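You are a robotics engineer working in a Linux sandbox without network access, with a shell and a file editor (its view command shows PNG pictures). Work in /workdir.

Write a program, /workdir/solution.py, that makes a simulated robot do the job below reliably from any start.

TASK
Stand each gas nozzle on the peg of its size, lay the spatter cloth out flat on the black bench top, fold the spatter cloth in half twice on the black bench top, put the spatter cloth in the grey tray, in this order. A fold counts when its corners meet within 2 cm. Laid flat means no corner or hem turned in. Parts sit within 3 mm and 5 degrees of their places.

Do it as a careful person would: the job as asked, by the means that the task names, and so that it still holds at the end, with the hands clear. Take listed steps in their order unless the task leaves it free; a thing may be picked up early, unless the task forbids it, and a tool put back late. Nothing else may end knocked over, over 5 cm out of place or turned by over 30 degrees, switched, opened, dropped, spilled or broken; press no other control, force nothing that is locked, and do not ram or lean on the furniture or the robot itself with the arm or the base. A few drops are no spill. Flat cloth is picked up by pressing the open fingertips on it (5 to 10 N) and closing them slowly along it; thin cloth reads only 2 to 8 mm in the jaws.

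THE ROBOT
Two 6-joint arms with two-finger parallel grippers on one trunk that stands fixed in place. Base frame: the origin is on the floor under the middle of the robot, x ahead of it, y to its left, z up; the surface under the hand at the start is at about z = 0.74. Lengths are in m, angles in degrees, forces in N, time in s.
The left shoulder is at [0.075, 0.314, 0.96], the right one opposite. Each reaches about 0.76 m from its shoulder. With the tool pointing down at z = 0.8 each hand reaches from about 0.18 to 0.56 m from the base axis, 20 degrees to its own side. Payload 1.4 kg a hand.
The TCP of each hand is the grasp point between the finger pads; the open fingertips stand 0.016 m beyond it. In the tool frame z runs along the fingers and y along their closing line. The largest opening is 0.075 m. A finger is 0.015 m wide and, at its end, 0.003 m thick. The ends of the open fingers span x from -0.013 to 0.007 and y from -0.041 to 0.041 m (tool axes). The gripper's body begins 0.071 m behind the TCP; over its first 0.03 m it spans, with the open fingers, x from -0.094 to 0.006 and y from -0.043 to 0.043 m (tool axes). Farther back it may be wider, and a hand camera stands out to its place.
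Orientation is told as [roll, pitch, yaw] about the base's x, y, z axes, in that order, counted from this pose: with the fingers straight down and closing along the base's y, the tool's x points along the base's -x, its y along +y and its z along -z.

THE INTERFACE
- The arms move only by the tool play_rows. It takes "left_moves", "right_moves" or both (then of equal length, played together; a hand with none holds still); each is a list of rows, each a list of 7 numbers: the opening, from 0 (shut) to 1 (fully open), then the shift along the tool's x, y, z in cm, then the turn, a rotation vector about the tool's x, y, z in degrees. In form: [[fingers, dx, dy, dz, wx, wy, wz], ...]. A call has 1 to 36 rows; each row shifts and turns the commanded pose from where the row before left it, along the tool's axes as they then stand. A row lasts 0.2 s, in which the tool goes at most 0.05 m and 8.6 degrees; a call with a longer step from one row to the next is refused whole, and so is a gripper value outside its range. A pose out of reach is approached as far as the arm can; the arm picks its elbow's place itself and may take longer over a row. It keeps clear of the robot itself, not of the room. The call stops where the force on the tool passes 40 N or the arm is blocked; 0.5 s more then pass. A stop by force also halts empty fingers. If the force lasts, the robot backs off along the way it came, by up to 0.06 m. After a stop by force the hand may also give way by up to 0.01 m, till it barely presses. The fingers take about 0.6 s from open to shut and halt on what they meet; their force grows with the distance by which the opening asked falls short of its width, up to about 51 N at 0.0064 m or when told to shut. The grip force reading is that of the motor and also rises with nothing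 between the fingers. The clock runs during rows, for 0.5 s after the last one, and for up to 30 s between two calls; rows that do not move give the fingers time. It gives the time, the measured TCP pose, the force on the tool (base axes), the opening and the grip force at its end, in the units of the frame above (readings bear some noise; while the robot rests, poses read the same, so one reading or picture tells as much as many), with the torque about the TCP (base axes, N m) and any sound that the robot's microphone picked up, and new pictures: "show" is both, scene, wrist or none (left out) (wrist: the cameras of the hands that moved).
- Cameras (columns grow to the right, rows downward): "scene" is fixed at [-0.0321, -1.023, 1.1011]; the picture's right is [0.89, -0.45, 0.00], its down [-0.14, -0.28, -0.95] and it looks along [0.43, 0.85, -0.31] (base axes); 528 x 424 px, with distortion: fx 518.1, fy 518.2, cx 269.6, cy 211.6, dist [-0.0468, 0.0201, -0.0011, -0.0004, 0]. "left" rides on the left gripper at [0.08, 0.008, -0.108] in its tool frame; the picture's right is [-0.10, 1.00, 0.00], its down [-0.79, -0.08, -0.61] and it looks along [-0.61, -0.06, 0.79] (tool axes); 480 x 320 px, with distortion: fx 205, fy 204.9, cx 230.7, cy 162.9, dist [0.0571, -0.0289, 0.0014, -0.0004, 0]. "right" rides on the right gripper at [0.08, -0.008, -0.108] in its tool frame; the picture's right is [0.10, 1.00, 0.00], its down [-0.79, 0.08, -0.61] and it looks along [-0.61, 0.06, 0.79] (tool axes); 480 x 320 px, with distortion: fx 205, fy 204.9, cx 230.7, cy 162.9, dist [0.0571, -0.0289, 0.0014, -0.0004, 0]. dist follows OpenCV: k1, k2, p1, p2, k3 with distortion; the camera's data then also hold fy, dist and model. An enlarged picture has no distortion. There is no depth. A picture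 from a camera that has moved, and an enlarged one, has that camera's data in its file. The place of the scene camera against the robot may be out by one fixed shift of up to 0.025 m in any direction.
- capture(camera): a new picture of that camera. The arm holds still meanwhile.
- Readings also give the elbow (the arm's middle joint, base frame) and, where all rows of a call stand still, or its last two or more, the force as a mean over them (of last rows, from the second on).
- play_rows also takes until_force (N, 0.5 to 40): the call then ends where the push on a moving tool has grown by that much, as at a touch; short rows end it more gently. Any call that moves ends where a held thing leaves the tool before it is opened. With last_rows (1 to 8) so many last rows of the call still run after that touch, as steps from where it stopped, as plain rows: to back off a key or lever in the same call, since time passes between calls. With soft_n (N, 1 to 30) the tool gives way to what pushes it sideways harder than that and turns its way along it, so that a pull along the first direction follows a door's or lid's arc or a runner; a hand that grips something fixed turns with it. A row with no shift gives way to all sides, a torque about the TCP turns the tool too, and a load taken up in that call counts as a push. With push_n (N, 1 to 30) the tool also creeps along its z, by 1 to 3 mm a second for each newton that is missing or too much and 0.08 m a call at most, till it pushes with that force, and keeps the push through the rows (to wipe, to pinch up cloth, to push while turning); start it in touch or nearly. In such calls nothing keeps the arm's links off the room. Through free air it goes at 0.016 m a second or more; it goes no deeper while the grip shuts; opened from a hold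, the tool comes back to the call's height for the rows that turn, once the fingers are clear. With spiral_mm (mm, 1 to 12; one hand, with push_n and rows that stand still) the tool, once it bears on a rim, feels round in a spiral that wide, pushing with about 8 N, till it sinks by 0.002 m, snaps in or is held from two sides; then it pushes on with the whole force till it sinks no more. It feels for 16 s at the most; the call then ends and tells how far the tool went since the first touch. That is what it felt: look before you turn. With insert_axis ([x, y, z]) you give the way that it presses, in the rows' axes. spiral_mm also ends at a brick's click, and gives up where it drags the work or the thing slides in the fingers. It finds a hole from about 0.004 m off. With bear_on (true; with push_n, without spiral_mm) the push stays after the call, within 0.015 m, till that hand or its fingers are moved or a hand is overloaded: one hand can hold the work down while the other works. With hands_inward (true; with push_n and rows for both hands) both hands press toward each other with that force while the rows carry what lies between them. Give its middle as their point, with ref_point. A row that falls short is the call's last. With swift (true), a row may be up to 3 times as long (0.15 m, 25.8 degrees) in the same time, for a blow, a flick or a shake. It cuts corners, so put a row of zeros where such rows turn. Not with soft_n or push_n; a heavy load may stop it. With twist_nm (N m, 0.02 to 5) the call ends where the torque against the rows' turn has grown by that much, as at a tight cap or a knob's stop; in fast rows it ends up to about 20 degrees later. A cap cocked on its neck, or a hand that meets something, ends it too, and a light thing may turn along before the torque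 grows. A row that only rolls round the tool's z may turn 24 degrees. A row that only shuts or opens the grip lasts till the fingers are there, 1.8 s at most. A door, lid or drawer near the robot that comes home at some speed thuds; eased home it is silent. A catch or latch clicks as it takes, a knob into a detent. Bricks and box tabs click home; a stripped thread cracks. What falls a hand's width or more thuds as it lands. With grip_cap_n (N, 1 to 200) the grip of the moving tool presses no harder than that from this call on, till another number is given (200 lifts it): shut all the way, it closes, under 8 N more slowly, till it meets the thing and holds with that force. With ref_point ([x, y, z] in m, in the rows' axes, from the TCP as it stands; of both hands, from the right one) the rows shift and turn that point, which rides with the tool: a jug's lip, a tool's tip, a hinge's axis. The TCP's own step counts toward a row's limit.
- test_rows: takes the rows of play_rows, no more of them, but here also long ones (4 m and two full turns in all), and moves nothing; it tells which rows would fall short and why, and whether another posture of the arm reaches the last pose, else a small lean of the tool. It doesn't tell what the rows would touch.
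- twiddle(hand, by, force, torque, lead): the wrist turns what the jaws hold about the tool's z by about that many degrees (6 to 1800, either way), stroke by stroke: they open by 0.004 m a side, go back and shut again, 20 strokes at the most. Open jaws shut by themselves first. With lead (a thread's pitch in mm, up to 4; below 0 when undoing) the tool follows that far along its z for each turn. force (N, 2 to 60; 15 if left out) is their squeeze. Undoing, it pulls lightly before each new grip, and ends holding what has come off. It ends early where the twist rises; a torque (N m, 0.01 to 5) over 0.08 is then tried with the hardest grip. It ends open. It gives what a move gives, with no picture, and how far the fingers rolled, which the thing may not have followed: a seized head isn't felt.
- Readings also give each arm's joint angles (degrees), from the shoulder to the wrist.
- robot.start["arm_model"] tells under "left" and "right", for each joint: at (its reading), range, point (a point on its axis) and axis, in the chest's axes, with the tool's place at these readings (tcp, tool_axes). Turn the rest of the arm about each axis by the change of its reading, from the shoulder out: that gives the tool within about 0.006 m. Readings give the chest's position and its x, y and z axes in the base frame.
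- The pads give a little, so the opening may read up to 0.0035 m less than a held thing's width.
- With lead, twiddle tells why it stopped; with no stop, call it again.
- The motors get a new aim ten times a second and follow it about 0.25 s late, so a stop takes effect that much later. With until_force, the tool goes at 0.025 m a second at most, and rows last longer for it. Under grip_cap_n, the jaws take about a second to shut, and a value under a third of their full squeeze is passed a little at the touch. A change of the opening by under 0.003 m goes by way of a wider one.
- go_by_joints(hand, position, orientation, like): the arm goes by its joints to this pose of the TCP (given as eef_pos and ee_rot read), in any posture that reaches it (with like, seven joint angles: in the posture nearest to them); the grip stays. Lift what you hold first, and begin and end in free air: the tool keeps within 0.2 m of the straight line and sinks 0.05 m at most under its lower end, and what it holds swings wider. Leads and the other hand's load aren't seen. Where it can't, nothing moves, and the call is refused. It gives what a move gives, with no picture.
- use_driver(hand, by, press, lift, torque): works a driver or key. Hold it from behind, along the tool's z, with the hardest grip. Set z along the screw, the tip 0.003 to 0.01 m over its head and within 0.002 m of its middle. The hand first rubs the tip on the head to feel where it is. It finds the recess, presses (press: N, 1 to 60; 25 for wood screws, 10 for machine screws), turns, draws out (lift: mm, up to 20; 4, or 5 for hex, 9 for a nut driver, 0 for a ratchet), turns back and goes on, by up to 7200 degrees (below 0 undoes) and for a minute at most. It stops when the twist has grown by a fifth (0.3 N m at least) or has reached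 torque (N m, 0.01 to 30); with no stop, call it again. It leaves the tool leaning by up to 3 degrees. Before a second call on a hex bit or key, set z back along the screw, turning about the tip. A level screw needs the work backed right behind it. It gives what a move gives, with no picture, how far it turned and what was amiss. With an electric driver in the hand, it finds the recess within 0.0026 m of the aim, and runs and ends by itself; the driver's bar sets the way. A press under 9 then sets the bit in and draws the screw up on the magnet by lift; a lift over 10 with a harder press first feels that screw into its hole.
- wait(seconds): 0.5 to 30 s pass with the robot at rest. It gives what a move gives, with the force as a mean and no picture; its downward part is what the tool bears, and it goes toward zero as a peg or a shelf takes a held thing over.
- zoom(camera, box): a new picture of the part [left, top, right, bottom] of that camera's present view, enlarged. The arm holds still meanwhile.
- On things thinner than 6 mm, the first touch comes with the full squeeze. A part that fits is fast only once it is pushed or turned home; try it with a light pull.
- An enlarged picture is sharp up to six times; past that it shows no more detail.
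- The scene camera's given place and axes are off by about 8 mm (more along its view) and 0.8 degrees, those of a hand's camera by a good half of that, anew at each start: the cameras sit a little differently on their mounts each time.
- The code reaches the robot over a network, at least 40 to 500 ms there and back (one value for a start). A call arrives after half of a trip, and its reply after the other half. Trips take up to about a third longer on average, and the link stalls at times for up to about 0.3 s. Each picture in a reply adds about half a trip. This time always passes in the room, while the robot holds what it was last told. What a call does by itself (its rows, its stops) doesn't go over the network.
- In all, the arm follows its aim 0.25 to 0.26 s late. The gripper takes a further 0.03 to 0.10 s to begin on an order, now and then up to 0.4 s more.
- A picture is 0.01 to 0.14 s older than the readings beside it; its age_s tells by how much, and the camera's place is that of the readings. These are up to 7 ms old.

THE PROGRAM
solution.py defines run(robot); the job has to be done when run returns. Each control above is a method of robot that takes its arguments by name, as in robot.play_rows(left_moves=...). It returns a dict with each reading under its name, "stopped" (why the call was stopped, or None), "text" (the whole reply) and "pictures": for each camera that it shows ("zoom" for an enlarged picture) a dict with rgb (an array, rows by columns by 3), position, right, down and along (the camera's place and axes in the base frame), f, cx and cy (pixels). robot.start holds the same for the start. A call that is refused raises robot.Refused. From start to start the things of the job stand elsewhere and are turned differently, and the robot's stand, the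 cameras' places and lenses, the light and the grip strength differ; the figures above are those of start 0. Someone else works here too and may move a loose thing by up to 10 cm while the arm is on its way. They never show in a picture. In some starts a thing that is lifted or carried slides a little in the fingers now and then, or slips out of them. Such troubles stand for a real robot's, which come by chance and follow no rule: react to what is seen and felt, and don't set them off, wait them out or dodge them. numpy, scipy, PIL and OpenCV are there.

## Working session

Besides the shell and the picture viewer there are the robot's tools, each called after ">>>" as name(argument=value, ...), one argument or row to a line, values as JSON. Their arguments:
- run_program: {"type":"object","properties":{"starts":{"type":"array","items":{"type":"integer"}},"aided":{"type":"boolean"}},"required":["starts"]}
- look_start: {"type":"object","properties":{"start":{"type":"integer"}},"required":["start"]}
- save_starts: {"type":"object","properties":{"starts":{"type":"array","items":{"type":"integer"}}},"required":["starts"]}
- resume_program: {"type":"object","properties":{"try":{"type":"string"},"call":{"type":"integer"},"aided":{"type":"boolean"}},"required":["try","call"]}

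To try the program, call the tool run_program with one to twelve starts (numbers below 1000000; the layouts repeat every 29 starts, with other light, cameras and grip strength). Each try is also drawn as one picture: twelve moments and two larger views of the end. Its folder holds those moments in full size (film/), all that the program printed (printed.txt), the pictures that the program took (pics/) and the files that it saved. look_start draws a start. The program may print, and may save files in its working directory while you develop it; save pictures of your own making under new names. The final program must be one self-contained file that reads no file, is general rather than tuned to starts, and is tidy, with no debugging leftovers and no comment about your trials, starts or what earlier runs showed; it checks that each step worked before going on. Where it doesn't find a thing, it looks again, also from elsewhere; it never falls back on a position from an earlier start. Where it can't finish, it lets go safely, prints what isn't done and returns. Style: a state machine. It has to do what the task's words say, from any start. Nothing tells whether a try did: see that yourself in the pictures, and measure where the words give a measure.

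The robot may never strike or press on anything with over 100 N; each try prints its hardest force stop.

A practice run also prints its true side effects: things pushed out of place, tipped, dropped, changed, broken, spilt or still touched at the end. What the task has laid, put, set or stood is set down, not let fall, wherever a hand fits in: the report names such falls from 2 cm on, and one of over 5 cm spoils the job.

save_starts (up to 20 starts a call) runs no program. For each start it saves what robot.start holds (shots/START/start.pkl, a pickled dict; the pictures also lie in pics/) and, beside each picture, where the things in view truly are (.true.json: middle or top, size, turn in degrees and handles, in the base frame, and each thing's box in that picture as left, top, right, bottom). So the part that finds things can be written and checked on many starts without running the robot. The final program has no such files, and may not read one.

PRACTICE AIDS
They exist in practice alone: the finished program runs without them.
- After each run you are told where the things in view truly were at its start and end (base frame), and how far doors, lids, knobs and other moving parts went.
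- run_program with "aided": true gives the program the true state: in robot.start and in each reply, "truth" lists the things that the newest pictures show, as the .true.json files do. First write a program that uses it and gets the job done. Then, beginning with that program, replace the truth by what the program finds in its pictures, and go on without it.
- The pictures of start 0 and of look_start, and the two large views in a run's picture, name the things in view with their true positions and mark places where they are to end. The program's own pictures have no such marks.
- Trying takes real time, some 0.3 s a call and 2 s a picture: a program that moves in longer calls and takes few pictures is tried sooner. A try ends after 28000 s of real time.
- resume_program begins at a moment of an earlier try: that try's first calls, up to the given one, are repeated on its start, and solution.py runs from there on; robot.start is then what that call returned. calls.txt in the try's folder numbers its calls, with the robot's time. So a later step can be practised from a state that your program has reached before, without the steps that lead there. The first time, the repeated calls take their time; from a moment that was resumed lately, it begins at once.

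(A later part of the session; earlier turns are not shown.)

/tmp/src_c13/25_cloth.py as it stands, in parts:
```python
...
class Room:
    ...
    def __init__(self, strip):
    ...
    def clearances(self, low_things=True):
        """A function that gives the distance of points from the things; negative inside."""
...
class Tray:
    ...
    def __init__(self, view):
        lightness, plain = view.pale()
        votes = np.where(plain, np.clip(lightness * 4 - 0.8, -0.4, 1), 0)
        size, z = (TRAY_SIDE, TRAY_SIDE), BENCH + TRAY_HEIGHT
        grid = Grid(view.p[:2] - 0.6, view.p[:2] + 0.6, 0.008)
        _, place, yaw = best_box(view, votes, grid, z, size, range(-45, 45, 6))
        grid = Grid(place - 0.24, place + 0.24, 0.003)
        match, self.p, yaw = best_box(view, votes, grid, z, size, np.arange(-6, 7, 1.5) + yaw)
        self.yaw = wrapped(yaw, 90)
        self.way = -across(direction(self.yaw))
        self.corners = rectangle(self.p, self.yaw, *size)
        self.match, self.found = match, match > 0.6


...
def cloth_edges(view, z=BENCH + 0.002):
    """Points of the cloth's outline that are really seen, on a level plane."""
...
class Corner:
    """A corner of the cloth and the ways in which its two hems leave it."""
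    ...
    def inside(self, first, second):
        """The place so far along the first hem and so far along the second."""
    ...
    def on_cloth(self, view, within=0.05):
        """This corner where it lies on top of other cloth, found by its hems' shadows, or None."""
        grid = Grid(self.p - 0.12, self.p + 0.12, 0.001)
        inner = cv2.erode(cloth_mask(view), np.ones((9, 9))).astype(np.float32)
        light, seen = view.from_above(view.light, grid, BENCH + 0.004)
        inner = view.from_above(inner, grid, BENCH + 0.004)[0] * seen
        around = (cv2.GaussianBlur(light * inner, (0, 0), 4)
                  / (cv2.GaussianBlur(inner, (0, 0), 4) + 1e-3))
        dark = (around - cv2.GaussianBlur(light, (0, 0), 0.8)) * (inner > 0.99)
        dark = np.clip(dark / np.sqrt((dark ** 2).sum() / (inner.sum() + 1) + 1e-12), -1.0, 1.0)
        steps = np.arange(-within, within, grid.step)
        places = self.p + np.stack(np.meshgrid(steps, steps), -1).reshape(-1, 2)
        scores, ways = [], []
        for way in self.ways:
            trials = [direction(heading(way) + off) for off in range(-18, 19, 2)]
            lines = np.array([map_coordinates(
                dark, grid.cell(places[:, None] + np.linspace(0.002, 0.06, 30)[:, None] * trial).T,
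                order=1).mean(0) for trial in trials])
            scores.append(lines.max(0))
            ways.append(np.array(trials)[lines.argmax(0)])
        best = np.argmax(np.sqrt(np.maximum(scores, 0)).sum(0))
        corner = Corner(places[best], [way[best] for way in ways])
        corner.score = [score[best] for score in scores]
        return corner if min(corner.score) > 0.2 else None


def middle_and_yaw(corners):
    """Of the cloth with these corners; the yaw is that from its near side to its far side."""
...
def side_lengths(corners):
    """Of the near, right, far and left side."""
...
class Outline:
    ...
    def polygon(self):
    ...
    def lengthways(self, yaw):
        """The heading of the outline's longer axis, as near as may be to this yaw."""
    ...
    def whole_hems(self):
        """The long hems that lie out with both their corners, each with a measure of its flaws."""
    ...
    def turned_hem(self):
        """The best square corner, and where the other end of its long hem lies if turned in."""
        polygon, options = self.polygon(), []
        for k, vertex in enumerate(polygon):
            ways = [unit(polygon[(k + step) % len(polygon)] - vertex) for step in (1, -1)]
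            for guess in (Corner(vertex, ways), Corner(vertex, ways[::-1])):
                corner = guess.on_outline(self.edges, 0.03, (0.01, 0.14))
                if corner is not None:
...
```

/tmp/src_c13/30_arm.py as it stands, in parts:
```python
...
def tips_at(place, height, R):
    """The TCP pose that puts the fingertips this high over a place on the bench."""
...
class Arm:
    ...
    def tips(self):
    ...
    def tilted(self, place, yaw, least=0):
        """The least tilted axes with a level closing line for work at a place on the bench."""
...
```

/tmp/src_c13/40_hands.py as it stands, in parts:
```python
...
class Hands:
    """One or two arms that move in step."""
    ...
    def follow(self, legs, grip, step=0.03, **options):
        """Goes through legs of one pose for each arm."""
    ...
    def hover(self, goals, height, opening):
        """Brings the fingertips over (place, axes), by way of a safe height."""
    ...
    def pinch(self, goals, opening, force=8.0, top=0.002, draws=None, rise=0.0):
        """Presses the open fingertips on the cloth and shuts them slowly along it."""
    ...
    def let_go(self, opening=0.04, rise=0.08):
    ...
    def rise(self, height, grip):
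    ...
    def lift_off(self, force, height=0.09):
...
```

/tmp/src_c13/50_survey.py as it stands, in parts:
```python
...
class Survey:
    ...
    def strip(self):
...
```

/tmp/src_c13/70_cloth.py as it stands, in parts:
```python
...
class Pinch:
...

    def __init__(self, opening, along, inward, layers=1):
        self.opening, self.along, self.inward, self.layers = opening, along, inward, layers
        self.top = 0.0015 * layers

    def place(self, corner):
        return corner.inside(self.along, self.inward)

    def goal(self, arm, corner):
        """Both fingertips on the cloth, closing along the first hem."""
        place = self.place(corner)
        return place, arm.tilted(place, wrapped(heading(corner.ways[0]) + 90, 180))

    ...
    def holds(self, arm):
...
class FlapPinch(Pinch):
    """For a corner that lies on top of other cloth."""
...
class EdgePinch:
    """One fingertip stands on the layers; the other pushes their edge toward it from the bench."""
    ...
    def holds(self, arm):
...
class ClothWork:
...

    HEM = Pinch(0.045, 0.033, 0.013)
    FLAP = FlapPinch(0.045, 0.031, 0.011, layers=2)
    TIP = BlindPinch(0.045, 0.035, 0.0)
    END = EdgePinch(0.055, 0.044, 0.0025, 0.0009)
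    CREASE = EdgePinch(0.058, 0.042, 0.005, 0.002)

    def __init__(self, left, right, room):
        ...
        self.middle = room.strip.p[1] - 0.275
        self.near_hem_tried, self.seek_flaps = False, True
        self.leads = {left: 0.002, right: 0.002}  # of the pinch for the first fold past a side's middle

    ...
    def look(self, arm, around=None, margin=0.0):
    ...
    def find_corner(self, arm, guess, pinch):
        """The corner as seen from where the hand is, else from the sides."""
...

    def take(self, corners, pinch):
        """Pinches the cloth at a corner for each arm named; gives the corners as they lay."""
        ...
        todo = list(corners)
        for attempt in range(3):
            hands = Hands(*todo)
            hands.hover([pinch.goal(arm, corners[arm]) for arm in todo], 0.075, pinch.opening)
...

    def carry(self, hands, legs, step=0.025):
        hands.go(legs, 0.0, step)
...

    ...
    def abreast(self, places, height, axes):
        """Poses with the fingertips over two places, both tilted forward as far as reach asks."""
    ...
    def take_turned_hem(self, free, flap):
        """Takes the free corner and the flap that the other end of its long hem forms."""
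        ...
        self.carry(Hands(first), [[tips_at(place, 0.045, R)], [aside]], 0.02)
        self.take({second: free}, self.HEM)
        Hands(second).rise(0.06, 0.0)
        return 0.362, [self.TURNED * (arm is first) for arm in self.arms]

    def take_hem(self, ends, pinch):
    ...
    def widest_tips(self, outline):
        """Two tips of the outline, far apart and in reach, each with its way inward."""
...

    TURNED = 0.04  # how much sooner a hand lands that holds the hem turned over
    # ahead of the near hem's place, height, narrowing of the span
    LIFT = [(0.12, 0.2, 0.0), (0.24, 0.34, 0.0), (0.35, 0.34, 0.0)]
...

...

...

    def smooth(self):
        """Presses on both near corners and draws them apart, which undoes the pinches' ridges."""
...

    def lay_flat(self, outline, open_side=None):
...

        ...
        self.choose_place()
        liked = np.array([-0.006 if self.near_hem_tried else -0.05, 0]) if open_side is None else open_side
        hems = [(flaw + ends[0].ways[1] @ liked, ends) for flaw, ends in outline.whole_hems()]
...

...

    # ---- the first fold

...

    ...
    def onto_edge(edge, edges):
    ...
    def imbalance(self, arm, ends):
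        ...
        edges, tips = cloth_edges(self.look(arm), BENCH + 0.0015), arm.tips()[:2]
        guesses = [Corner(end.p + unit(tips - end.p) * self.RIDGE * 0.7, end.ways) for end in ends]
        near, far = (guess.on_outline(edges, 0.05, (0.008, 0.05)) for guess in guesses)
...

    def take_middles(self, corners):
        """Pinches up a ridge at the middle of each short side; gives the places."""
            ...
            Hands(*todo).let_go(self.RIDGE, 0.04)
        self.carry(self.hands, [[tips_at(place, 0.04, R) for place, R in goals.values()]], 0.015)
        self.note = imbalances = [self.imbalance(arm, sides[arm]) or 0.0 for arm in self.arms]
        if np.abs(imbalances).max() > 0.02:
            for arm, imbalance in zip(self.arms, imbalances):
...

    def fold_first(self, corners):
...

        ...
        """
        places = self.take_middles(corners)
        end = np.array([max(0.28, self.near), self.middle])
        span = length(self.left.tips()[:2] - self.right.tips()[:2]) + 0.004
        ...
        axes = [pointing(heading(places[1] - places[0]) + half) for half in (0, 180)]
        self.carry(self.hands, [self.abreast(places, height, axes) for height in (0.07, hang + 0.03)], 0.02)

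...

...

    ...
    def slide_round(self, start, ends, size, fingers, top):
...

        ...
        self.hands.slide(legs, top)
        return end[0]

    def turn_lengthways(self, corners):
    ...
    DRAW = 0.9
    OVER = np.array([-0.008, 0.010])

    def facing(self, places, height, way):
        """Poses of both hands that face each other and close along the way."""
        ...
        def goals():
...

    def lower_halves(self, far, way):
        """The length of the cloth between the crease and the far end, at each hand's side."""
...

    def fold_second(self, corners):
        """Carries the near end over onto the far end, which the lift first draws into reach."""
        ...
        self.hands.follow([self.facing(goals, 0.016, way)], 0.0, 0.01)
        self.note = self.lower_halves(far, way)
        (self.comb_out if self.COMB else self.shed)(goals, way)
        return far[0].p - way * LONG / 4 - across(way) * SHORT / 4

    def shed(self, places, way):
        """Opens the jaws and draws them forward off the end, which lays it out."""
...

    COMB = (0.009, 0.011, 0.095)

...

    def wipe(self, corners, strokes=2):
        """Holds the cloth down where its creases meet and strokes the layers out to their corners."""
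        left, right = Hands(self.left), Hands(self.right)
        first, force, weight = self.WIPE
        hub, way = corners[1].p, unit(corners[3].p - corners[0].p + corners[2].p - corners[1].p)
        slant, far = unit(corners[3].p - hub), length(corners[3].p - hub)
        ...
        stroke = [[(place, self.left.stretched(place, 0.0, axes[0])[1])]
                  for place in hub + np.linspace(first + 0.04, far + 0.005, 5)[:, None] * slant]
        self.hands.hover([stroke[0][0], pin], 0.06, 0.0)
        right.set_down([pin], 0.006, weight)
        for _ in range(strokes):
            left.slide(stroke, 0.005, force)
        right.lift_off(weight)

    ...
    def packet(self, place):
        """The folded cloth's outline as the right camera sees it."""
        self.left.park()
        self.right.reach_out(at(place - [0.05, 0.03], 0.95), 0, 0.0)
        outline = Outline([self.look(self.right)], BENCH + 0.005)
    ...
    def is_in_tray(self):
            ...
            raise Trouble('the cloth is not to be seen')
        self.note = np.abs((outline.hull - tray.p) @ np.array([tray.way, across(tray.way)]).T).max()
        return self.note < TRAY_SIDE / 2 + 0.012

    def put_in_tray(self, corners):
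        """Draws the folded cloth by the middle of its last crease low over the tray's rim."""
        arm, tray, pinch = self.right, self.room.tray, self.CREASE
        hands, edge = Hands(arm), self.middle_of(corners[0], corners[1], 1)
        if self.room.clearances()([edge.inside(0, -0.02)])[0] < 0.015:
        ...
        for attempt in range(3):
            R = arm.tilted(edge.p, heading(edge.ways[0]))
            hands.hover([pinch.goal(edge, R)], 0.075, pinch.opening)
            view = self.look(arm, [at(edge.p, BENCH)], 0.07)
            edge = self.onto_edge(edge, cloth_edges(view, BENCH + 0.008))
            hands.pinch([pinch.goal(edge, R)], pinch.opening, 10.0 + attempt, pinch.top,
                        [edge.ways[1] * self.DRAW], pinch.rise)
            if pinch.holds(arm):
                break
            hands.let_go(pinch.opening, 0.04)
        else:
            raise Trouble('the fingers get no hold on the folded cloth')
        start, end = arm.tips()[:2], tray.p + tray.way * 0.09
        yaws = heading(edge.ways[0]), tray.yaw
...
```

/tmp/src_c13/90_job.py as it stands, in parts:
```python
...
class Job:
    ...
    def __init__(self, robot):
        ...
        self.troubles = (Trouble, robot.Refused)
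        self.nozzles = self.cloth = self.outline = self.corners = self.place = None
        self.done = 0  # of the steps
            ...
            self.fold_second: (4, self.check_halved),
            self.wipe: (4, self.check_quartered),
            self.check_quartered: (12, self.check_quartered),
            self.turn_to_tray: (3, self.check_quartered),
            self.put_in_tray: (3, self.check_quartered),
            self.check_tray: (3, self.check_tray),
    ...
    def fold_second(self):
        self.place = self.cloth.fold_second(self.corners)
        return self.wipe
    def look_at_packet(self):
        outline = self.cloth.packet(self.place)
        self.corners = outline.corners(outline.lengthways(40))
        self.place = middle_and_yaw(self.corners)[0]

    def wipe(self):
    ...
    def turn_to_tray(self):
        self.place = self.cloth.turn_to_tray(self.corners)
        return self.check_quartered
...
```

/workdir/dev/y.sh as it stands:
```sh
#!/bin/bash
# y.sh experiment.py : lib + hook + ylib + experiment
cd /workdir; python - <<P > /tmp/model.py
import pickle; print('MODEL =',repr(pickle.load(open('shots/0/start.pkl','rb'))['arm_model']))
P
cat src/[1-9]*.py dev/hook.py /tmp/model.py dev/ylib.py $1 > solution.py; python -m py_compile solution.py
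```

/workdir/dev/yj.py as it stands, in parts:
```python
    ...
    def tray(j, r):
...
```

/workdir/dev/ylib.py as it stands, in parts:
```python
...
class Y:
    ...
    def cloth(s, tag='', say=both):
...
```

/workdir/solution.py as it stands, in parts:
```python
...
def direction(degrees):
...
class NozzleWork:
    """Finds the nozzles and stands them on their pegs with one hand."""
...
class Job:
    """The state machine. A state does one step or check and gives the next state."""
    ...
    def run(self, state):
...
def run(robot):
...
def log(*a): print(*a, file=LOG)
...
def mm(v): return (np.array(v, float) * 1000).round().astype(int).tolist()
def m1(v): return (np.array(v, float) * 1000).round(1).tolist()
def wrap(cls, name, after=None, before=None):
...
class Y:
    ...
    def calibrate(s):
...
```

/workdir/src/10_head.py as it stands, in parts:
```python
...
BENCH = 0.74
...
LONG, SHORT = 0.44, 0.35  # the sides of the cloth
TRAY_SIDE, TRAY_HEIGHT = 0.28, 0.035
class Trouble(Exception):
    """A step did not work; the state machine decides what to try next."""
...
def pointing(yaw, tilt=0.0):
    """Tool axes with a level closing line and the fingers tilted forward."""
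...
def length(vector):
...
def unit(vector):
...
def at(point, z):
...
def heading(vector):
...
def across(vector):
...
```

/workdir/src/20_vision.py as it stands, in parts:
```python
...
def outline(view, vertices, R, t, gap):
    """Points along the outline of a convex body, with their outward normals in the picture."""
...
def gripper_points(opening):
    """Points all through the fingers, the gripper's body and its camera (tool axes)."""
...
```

View /workdir/view/a.png

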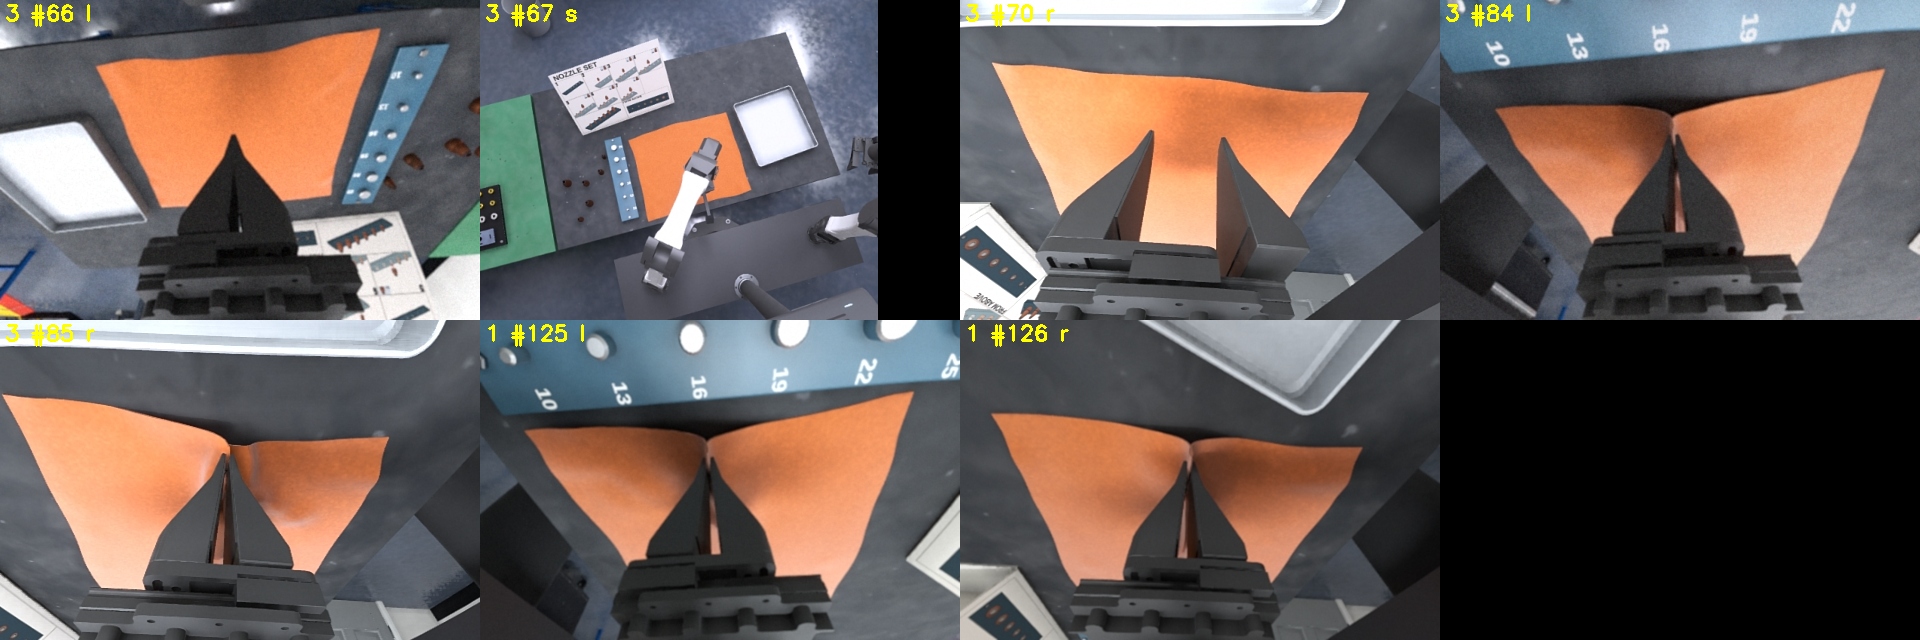

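```bash
cd /workdir; rm -rf /tmp/src_c14; cp -r src /tmp/src_c14; cat > /tmp/ed.py <<'E'
import re
def sub(path, old, new, count=1):
    s=open(path).read()
    assert old in s, (path, old[:60])
    open(path,'w').write(s.replace(old,new,count))
def cut(path, start, end, new):
    s=open(path).read(); i=s.index(start); j=s.index(end,i)
    open(path,'w').write(s[:i]+new+s[j:])
E
cat > /tmp/e1.py <<'E'
exec(open('/tmp/ed.py').read())
C='/workdir/src/70_cloth.py'; V='/workdir/src/25_cloth.py'; J='/workdir/src/90_job.py'
sub(V,"""            ways = [unit(polygon[(k + step) % len(polygon)] - vertex) for step in (1, -1)]
""","""            others = [other for other in np.roll(polygon, -k, axis=0) if length(other - vertex) > 0.05]
            ways = [unit(others[0] - vertex), unit(others[-1] - vertex)]
""")
sub(V,"""        corner = Corner(places[best], [way[best] for way in ways])
        corner.score = [score[best] for score in scores]
        return corner if min(corner.score) > 0.2 else None
""","""        if min(score[best] for score in scores) < 0.2:
            return None
        return Corner(places[best], [way[best] for way in ways])
""")
sub(V,"self.match, self.found = match, match > 0.6","self.found = match > 0.6")
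sub(C,"""    def __init__(self, opening, along, inward, layers=1):
        self.opening, self.along, self.inward, self.layers = opening, along, inward, layers
        self.top = 0.0015 * layers

    def place(self, corner):
        return corner.inside(self.along, self.inward)

    def goal(self, arm, corner):
        \"\"\"Both fingertips on the cloth, closing along the first hem.\"\"\"
        place = self.place(corner)
""","""    def __init__(self, opening, along, inward, force=8.0, top=0.0015):
        self.opening, self.along, self.inward, self.force, self.top = opening, along, inward, force, top

    def goal(self, arm, corner):
        \"\"\"Both fingertips on the cloth, closing along the first hem.\"\"\"
        place = corner.inside(self.along, self.inward)
""")
sub(C,"FLAP = FlapPinch(0.045, 0.031, 0.011, layers=2)","FLAP = FlapPinch(0.045, 0.034, 0.014, force=6.5, top=0.003)")
sub(C,"CREASE = EdgePinch(0.058, 0.042, 0.005, 0.002)","CREASE = EdgePinch(0.058, 0.042, 0.006, 0.008)")
sub(C,"""        self.near_hem_tried, self.seek_flaps = False, True
""","""        self.passes = 0  # of laying flat
        self.smoothed, self.seek_flaps = False, True
""")
cut(C,"    def take(self, corners, pinch):","    def carry(",'''    def clear_of_things(self, arm, corner, pinch):
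        """The corner, moved along its hem till the fingers there stay off the tray and the strip."""
        clearance, body = self.room.clearances(), gripper_points(pinch.opening)

        def room(moved):
            place, R = pinch.goal(arm, moved)
            points = body @ R.T + tips_at(place, 0.0, R)[0]
            return min(clearance(points[points[:, 2] < BENCH + TRAY_HEIGHT + 0.005]).min(), 0.01)

        options = [Corner(corner.inside(shift, 0), corner.ways) for shift in np.arange(0, 0.085, 0.01)]
        return max(options, key=room)

    def take(self, corners, pinch):
        """Pinches the cloth at a corner for each arm named; gives the corners as they were taken."""
        corners, taken = dict(corners), {}
        todo = list(corners)
        for attempt in range(3):
            hands = Hands(*todo)
            hands.hover([pinch.goal(arm, corners[arm]) for arm in todo], 0.075, pinch.opening)
            for arm in todo:
                corners[arm] = self.find_corner(arm, corners[arm], pinch)
                taken[arm] = self.clear_of_things(arm, corners[arm], pinch)
            hands.pinch([pinch.goal(arm, taken[arm]) for arm in todo], pinch.opening,
                        pinch.force + attempt, pinch.top)
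            todo = [arm for arm in todo if not pinch.holds(arm)]
            if not todo:
                return taken
            Hands(*todo).let_go(pinch.opening, 0.04)
        raise Trouble('the fingers get no hold on the cloth')

''')
sub(C,"""        self.take({second: free}, self.HEM)
        Hands(second).rise(0.06, 0.0)
        return 0.362, [self.TURNED * (arm is first) for arm in self.arms]
""","""        taken = self.take({second: free}, self.HEM)[second]
        Hands(second).rise(0.1, 0.0)
        short = max(0.0, (taken.p - free.p) @ free.ways[0] - 0.005)
        return 0.36 - short, [self.TURNED * (arm is first) for arm in self.arms]
""")
cut(C,"    # ahead of the near hem's place, height","    def smooth(",'''    # ahead of the near hem's place, and height
    LIFT = [(0.12, 0.2), (0.24, 0.37), (0.385, 0.38)]
    DRAPE = [(0.365, 0.345), (0.32, 0.31), (0.25, 0.265), (0.165, 0.2), (0.085, 0.115), (-0.005, 0.035)]
    LAND = [(0.013, 0.009)]

    def drape(self, span, leads):
        """Lifts the cloth by its near hem till it hangs, and lays it down toward the robot.

        The hands land moving inward, so that the corners beyond the fingers trail outward.
        """
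        def legs(path, span):
            return [self.abreast([(self.near + x + lead * (height < 0.2), self.middle + arm.side * span / 2)
                                  for arm, lead in zip(self.arms, leads)], height, [pointing(0)] * 2)
                    for x, height in path]

        self.hands.follow(legs(self.LIFT[:1], span), 0.0)
        allowed = length(self.left.tips() - self.right.tips())
        if allowed < span - 0.02:
            span = allowed - 0.01
        self.carry(self.hands, legs(self.LIFT[1:], span), 0.03)
        self.carry(self.hands, legs(self.DRAPE, span), 0.022)
        self.carry(self.hands, legs(self.LAND, span - 0.02), 0.01)
        self.hands.let_go(0.045, 0.07)

''')
cut(C,"        liked = np.array([-0.006","    # ---- the first fold",'''        liked = np.array([-0.01 if self.smoothed else -0.05, 0]) if open_side is None else open_side
        hems = [(flaw + ends[0].ways[1] @ liked, ends) for flaw, ends in outline.whole_hems()]
        turned = outline.turned_hem()
        self.passes, self.smoothed = self.passes + 1, False
        if hems:
            span, leads = self.take_hem(min(hems, key=lambda hem: hem[0])[1], self.HEM)
        elif turned and self.seek_flaps:
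            self.seek_flaps = False
            span, leads = self.take_turned_hem(*turned)
        else:
            span, leads = self.take_hem(self.widest_tips(outline), self.TIP)
        self.seek_flaps = True
        self.drape(span, leads)
        if hems and not any(leads):
            self.smooth()
            self.smoothed = True

    def is_flat(self, corners):
        """Whether the smoothed cloth shows its full size and four sharp corners."""
        slack = 0.002 * np.clip(self.passes - 2, 0, 4)
        excess = side_lengths(corners) - [LONG, SHORT] * 2
        return (self.smoothed and (excess + [0.009, -0.002] * 2).min() > -slack
                and excess.max() < 0.026 + slack and max(corner.blunt for corner in corners) < 0.014 + slack)

''')
sub(C,"(excess + [0.009, -0.002] * 2).min()","(excess + [0.009, -0.002, 0.009, -0.002]).min()")
sub(C,"unit(tips - end.p) * self.RIDGE * 0.7","unit(tips - end.p) * self.RIDGE")
sub(C,"tips_at(place, 0.04, R) for place, R in goals.values()]], 0.015)\n        self.note = imbalances","tips_at(place, 0.06, R) for place, R in goals.values()]], 0.015)\n        imbalances")
sub(C,"np.abs(imbalances).max() > 0.02:","np.abs(imbalances).max() > 0.024:")
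sub(C,"        places = self.take_middles(corners)\n","        self.smoothed, self.passes = False, 1\n        places = self.take_middles(corners)\n")
sub(C,"for height in (0.07, hang + 0.03)], 0.02)","for height in (0.09, hang + 0.03)], 0.02)")
sub(C,"OVER = np.array([-0.008, 0.010])","OVER = np.array([-0.008, 0.002])")
cut(C,"    def lower_halves(","    def fold_second(","")
sub(C,"""        self.note = self.lower_halves(far, way)
        (self.comb_out if self.COMB else self.shed)(goals, way)
        return far[0].p - way * LONG / 4 - across(way) * SHORT / 4
""","""        self.shed(goals, way)
        return far[0].p - way * LONG / 4 - across(way) * SHORT / 4, heading(way)
""")
cut(C,"    COMB = (","    def wipe(","")
sub(C,"        first, force, weight = self.WIPE\n","")
sub(C,"np.linspace(first + 0.04, far","np.linspace(0.16, far")
sub(C,"0.006, weight)","0.006, 12.0)"); sub(C,"0.005, force)\n        right.lift_off(weight)","0.005, 2.0)\n        right.lift_off(12.0)")
sub(C,"        return end[0]\n","        return end\n")
sub(C,"at(place - [0.05, 0.03], 0.95), 0, 0.0)","at([max(place[0] - 0.08, 0.22), place[1] - 0.12], 0.98), 0, 0.0)")
sub(C,"""        self.note = np.abs((outline.hull - tray.p) @ np.array([tray.way, across(tray.way)]).T).max()
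        return self.note < TRAY_SIDE / 2 + 0.012
""","""        extent = np.abs((outline.hull - tray.p) @ np.array([tray.way, across(tray.way)]).T).max()
        return extent < TRAY_SIDE / 2 + 0.012
""")
cut(C,"        for attempt in range(3):\n            R = arm.tilted(edge.p","        start, end = arm.tips()",'''        R = arm.tilted(edge.p, heading(edge.ways[0]))
        hands.hover([pinch.goal(edge, R)], 0.075, pinch.opening)
        edge = self.onto_edge(edge, cloth_edges(self.look(arm, [at(edge.p, BENCH)], 0.07), BENCH + 0.008))
        hands.pinch([pinch.goal(edge, R)], pinch.opening, 10.0, pinch.top,
                    [edge.ways[1] * self.DRAW], pinch.rise)
        if not pinch.holds(arm):
            hands.let_go(pinch.opening)
            pinch.rise += 0.002
            raise Trouble('the fingers do not hold all layers of the cloth')
''')
sub(J,"self.corners = self.place = None","self.corners = self.lie = None")
sub(J,"self.place = self.cloth.fold_second","self.lie = self.cloth.fold_second")
sub(J,"self.place = self.cloth.turn_to_tray","self.lie = self.cloth.turn_to_tray")
sub(J,"""        outline = self.cloth.packet(self.place)
        self.corners = outline.corners(outline.lengthways(40))
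        self.place = middle_and_yaw(self.corners)[0]
""","""        place, yaw = self.lie
        self.corners = self.cloth.packet(place).corners(yaw)
        self.lie = middle_and_yaw(self.corners)
""")
sub(J,"self.put_in_tray: (3, self.check_quartered)","self.put_in_tray: (4, self.wipe)")
sub(J,"self.wipe: (4,","self.wipe: (6,")
E
python /tmp/e1.py; cat src/[1-9]*.py > /tmp/all.py; python dev/lint.py /tmp/all.py u; grep -n "def wipe" -A16 src/70_cloth.py
```

```text
attr __name__ 2321
unused ['__init__'] []
494:    def wipe(self, corners, strokes=2):
495-        """Holds the cloth down where its creases meet and strokes the layers out to their corners."""
496-        left, right = Hands(self.left), Hands(self.right)
497-        hub, way = corners[1].p, unit(corners[3].p - corners[0].p + corners[2].p - corners[1].p)
498-        slant, far = unit(corners[3].p - hub), length(corners[3].p - hub)
499-        axes = [R for _, R in self.facing([hub, hub], 0.0, way)]
500-        pin = (hub + slant * 0.04, axes[1])
501-        stroke = [[(place, self.left.stretched(place, 0.0, axes[0])[1])]
502-                  for place in hub + np.linspace(0.16, far + 0.005, 5)[:, None] * slant]
503-        self.hands.hover([stroke[0][0], pin], 0.06, 0.0)
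504-        right.set_down([pin], 0.006, 12.0)
505-        for _ in range(strokes):
506-            left.slide(stroke, 0.005, 2.0)
507-        right.lift_off(12.0)
508-
509-    # ---- into the tray
510-
```

```bash
cd /workdir; cat > /tmp/e2.py <<'E'
exec(open('/tmp/ed.py').read())
C='/workdir/src/70_cloth.py'
sub(C,"self.facing([hub, hub], 0.0, way)]\n        pin","self.facing([hub, hub], 0.0, direction(min(heading(way), 0)))]\n        pin")
sub(C,"    CREASE = EdgePinch(0.058, 0.042, 0.006, 0.008)\n","")
sub(C,"arm, tray, pinch = self.right, self.room.tray, self.CREASE\n","arm, tray = self.right, self.room.tray\n        pinch = EdgePinch(0.058, 0.042, 0.006 + 0.002 * self.misses, 0.008)\n")
sub(C,"pinch.rise += 0.002","self.misses += 1")
sub(C,"        self.passes = 0  # of laying flat\n","        self.passes = 0  # of laying flat\n        self.misses = 0  # pinches of the folded cloth that left a layer behind\n")
E
python /tmp/e2.py
cat > dev/yj.py <<'E'
# the Job with true states logged
def cs(v): return str(v).replace(', ', ',')
def K(tag=''): return y.cloth(tag, log)
def short(k): return cs(mm(np.array([length((k[i] - k[i-3])[:2]) for i in range(4)]) - [LONG, SHORT] * 2))
def rel(k, way):
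    k = k.copy(); k[:, :2] = k[:, :2] @ np.array([way, across(way)]).T; return k
def g1(k): return cs(mm(k[0, :2] - k[3, :2])) + cs(mm(k[1, :2] - k[2, :2]))
def g2(k, yaw=None):
    k = rel(k, direction(J.lie[1] if yaw is None else yaw)); o = k[1] * [1, 1, 0] + [0, 0, .74]
    return f'M{max(mm([length(a-b) for a in k for b in k]))} ' + ''.join(cs(mm(k[i] - o)) for i in (0, 3, 2))
PW = []
def say(t):
    both(f'#{y.spy.n}', t, *PW); PW.clear()
def setup(y):
    global J, both
    old = both
    def both(*a): (log if ' pinch' in str(a[0]) else old)(*a)
    wrap(Hands, 'pinch', lambda h, r, *a, **k: PW.append('/'.join(str(m1(arm.width)) for arm in h.arms)))
    def seen(c): return cs(mm(side_lengths(c))) + f'b{max(mm([q.blunt for q in c]))}'
    def flat(j, r):
        k = K('flat')
        if j.cloth.passes: say(f'L{short(k)} s{seen(j.corners)}')
    wrap(Job, 'check_flat', flat)
    def half(j, r):
        k = K('half'); log('  seen', seen(j.corners))
        if r != j.fold_second: say(f'f1 {g1(k)} s{seen(j.corners)} {r.__name__[:6]}')
    wrap(Job, 'check_halved', half)
    wrap(Job, 'fold_second', lambda j, r: say(f'f2 y{round(j.lie[1])} ' + g2(K('f2'))))
    def held(w, *a): y.L.look(); K('held')
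    wrap(ClothWork, 'shed', before=held)
    wrap(Job, 'wipe', lambda j, r: y.L.look([at(J.corners[3].p, BENCH)], .05))
    def quart(j, r):
        k = K('q'); log('  seen', seen(j.corners))
        (log if r == j.turn_to_tray else say)(f'q {g2(k)} s{seen(j.corners)} {r.__name__[:6]}')
    wrap(Job, 'check_quartered', quart)
    def carried(w, r, hands, *a):
        if J.done == 4: y.R.look(); log('   carried', g2(K('carried'), w.room.tray.yaw + 90))
    wrap(ClothWork, 'carry', carried)
    def pinched(h, r, *a, **k):
        if J.done == 4: y.R.look(); log('   pinched', g2(K('pinched')))
    wrap(Hands, 'pinch', pinched)
    def tray(j, r):
        k = K('tray'); t = j.cloth.room.tray; say(f'tray {g2(k, t.yaw + 90)} out{mm(np.abs((k[:, :2] - t.p) @ np.array([t.way, across(t.way)]).T).max())} done{j.done}')
    wrap(Job, 'check_tray', tray)
    J = Job(y.spy); y.L, y.R, y.link = J.left, J.right, J.left.link
    wrap(Job, 'free_hands', before=lambda j: log(f'#{y.spy.n} FREE', traceback.format_exc()))
    y.calibrate(); J.nozzles = NozzleWork(y.L, y.strip, y.room)
    return J
E
cat > dev/y22.py <<'E'
exec(open('/workdir/dev/yj.py').read())
def go(y):
    J = setup(y)
    J.done = 1; J.rules[J.lay_flat] = (5, J.check_flat); J.rules[J.unfold] = (1, J.check_flat); J.rules[J.wipe] = (3, J.check_quartered)
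    J.run(J.find_tray)
E
dev/y.sh dev/y22.py; python dev/lint.py solution.py
```

```text
attr read 2531
name setup 2533
attr L 2509
attr L 2507
attr L 2507
attr L 2510
attr L 2510
global setup go
```

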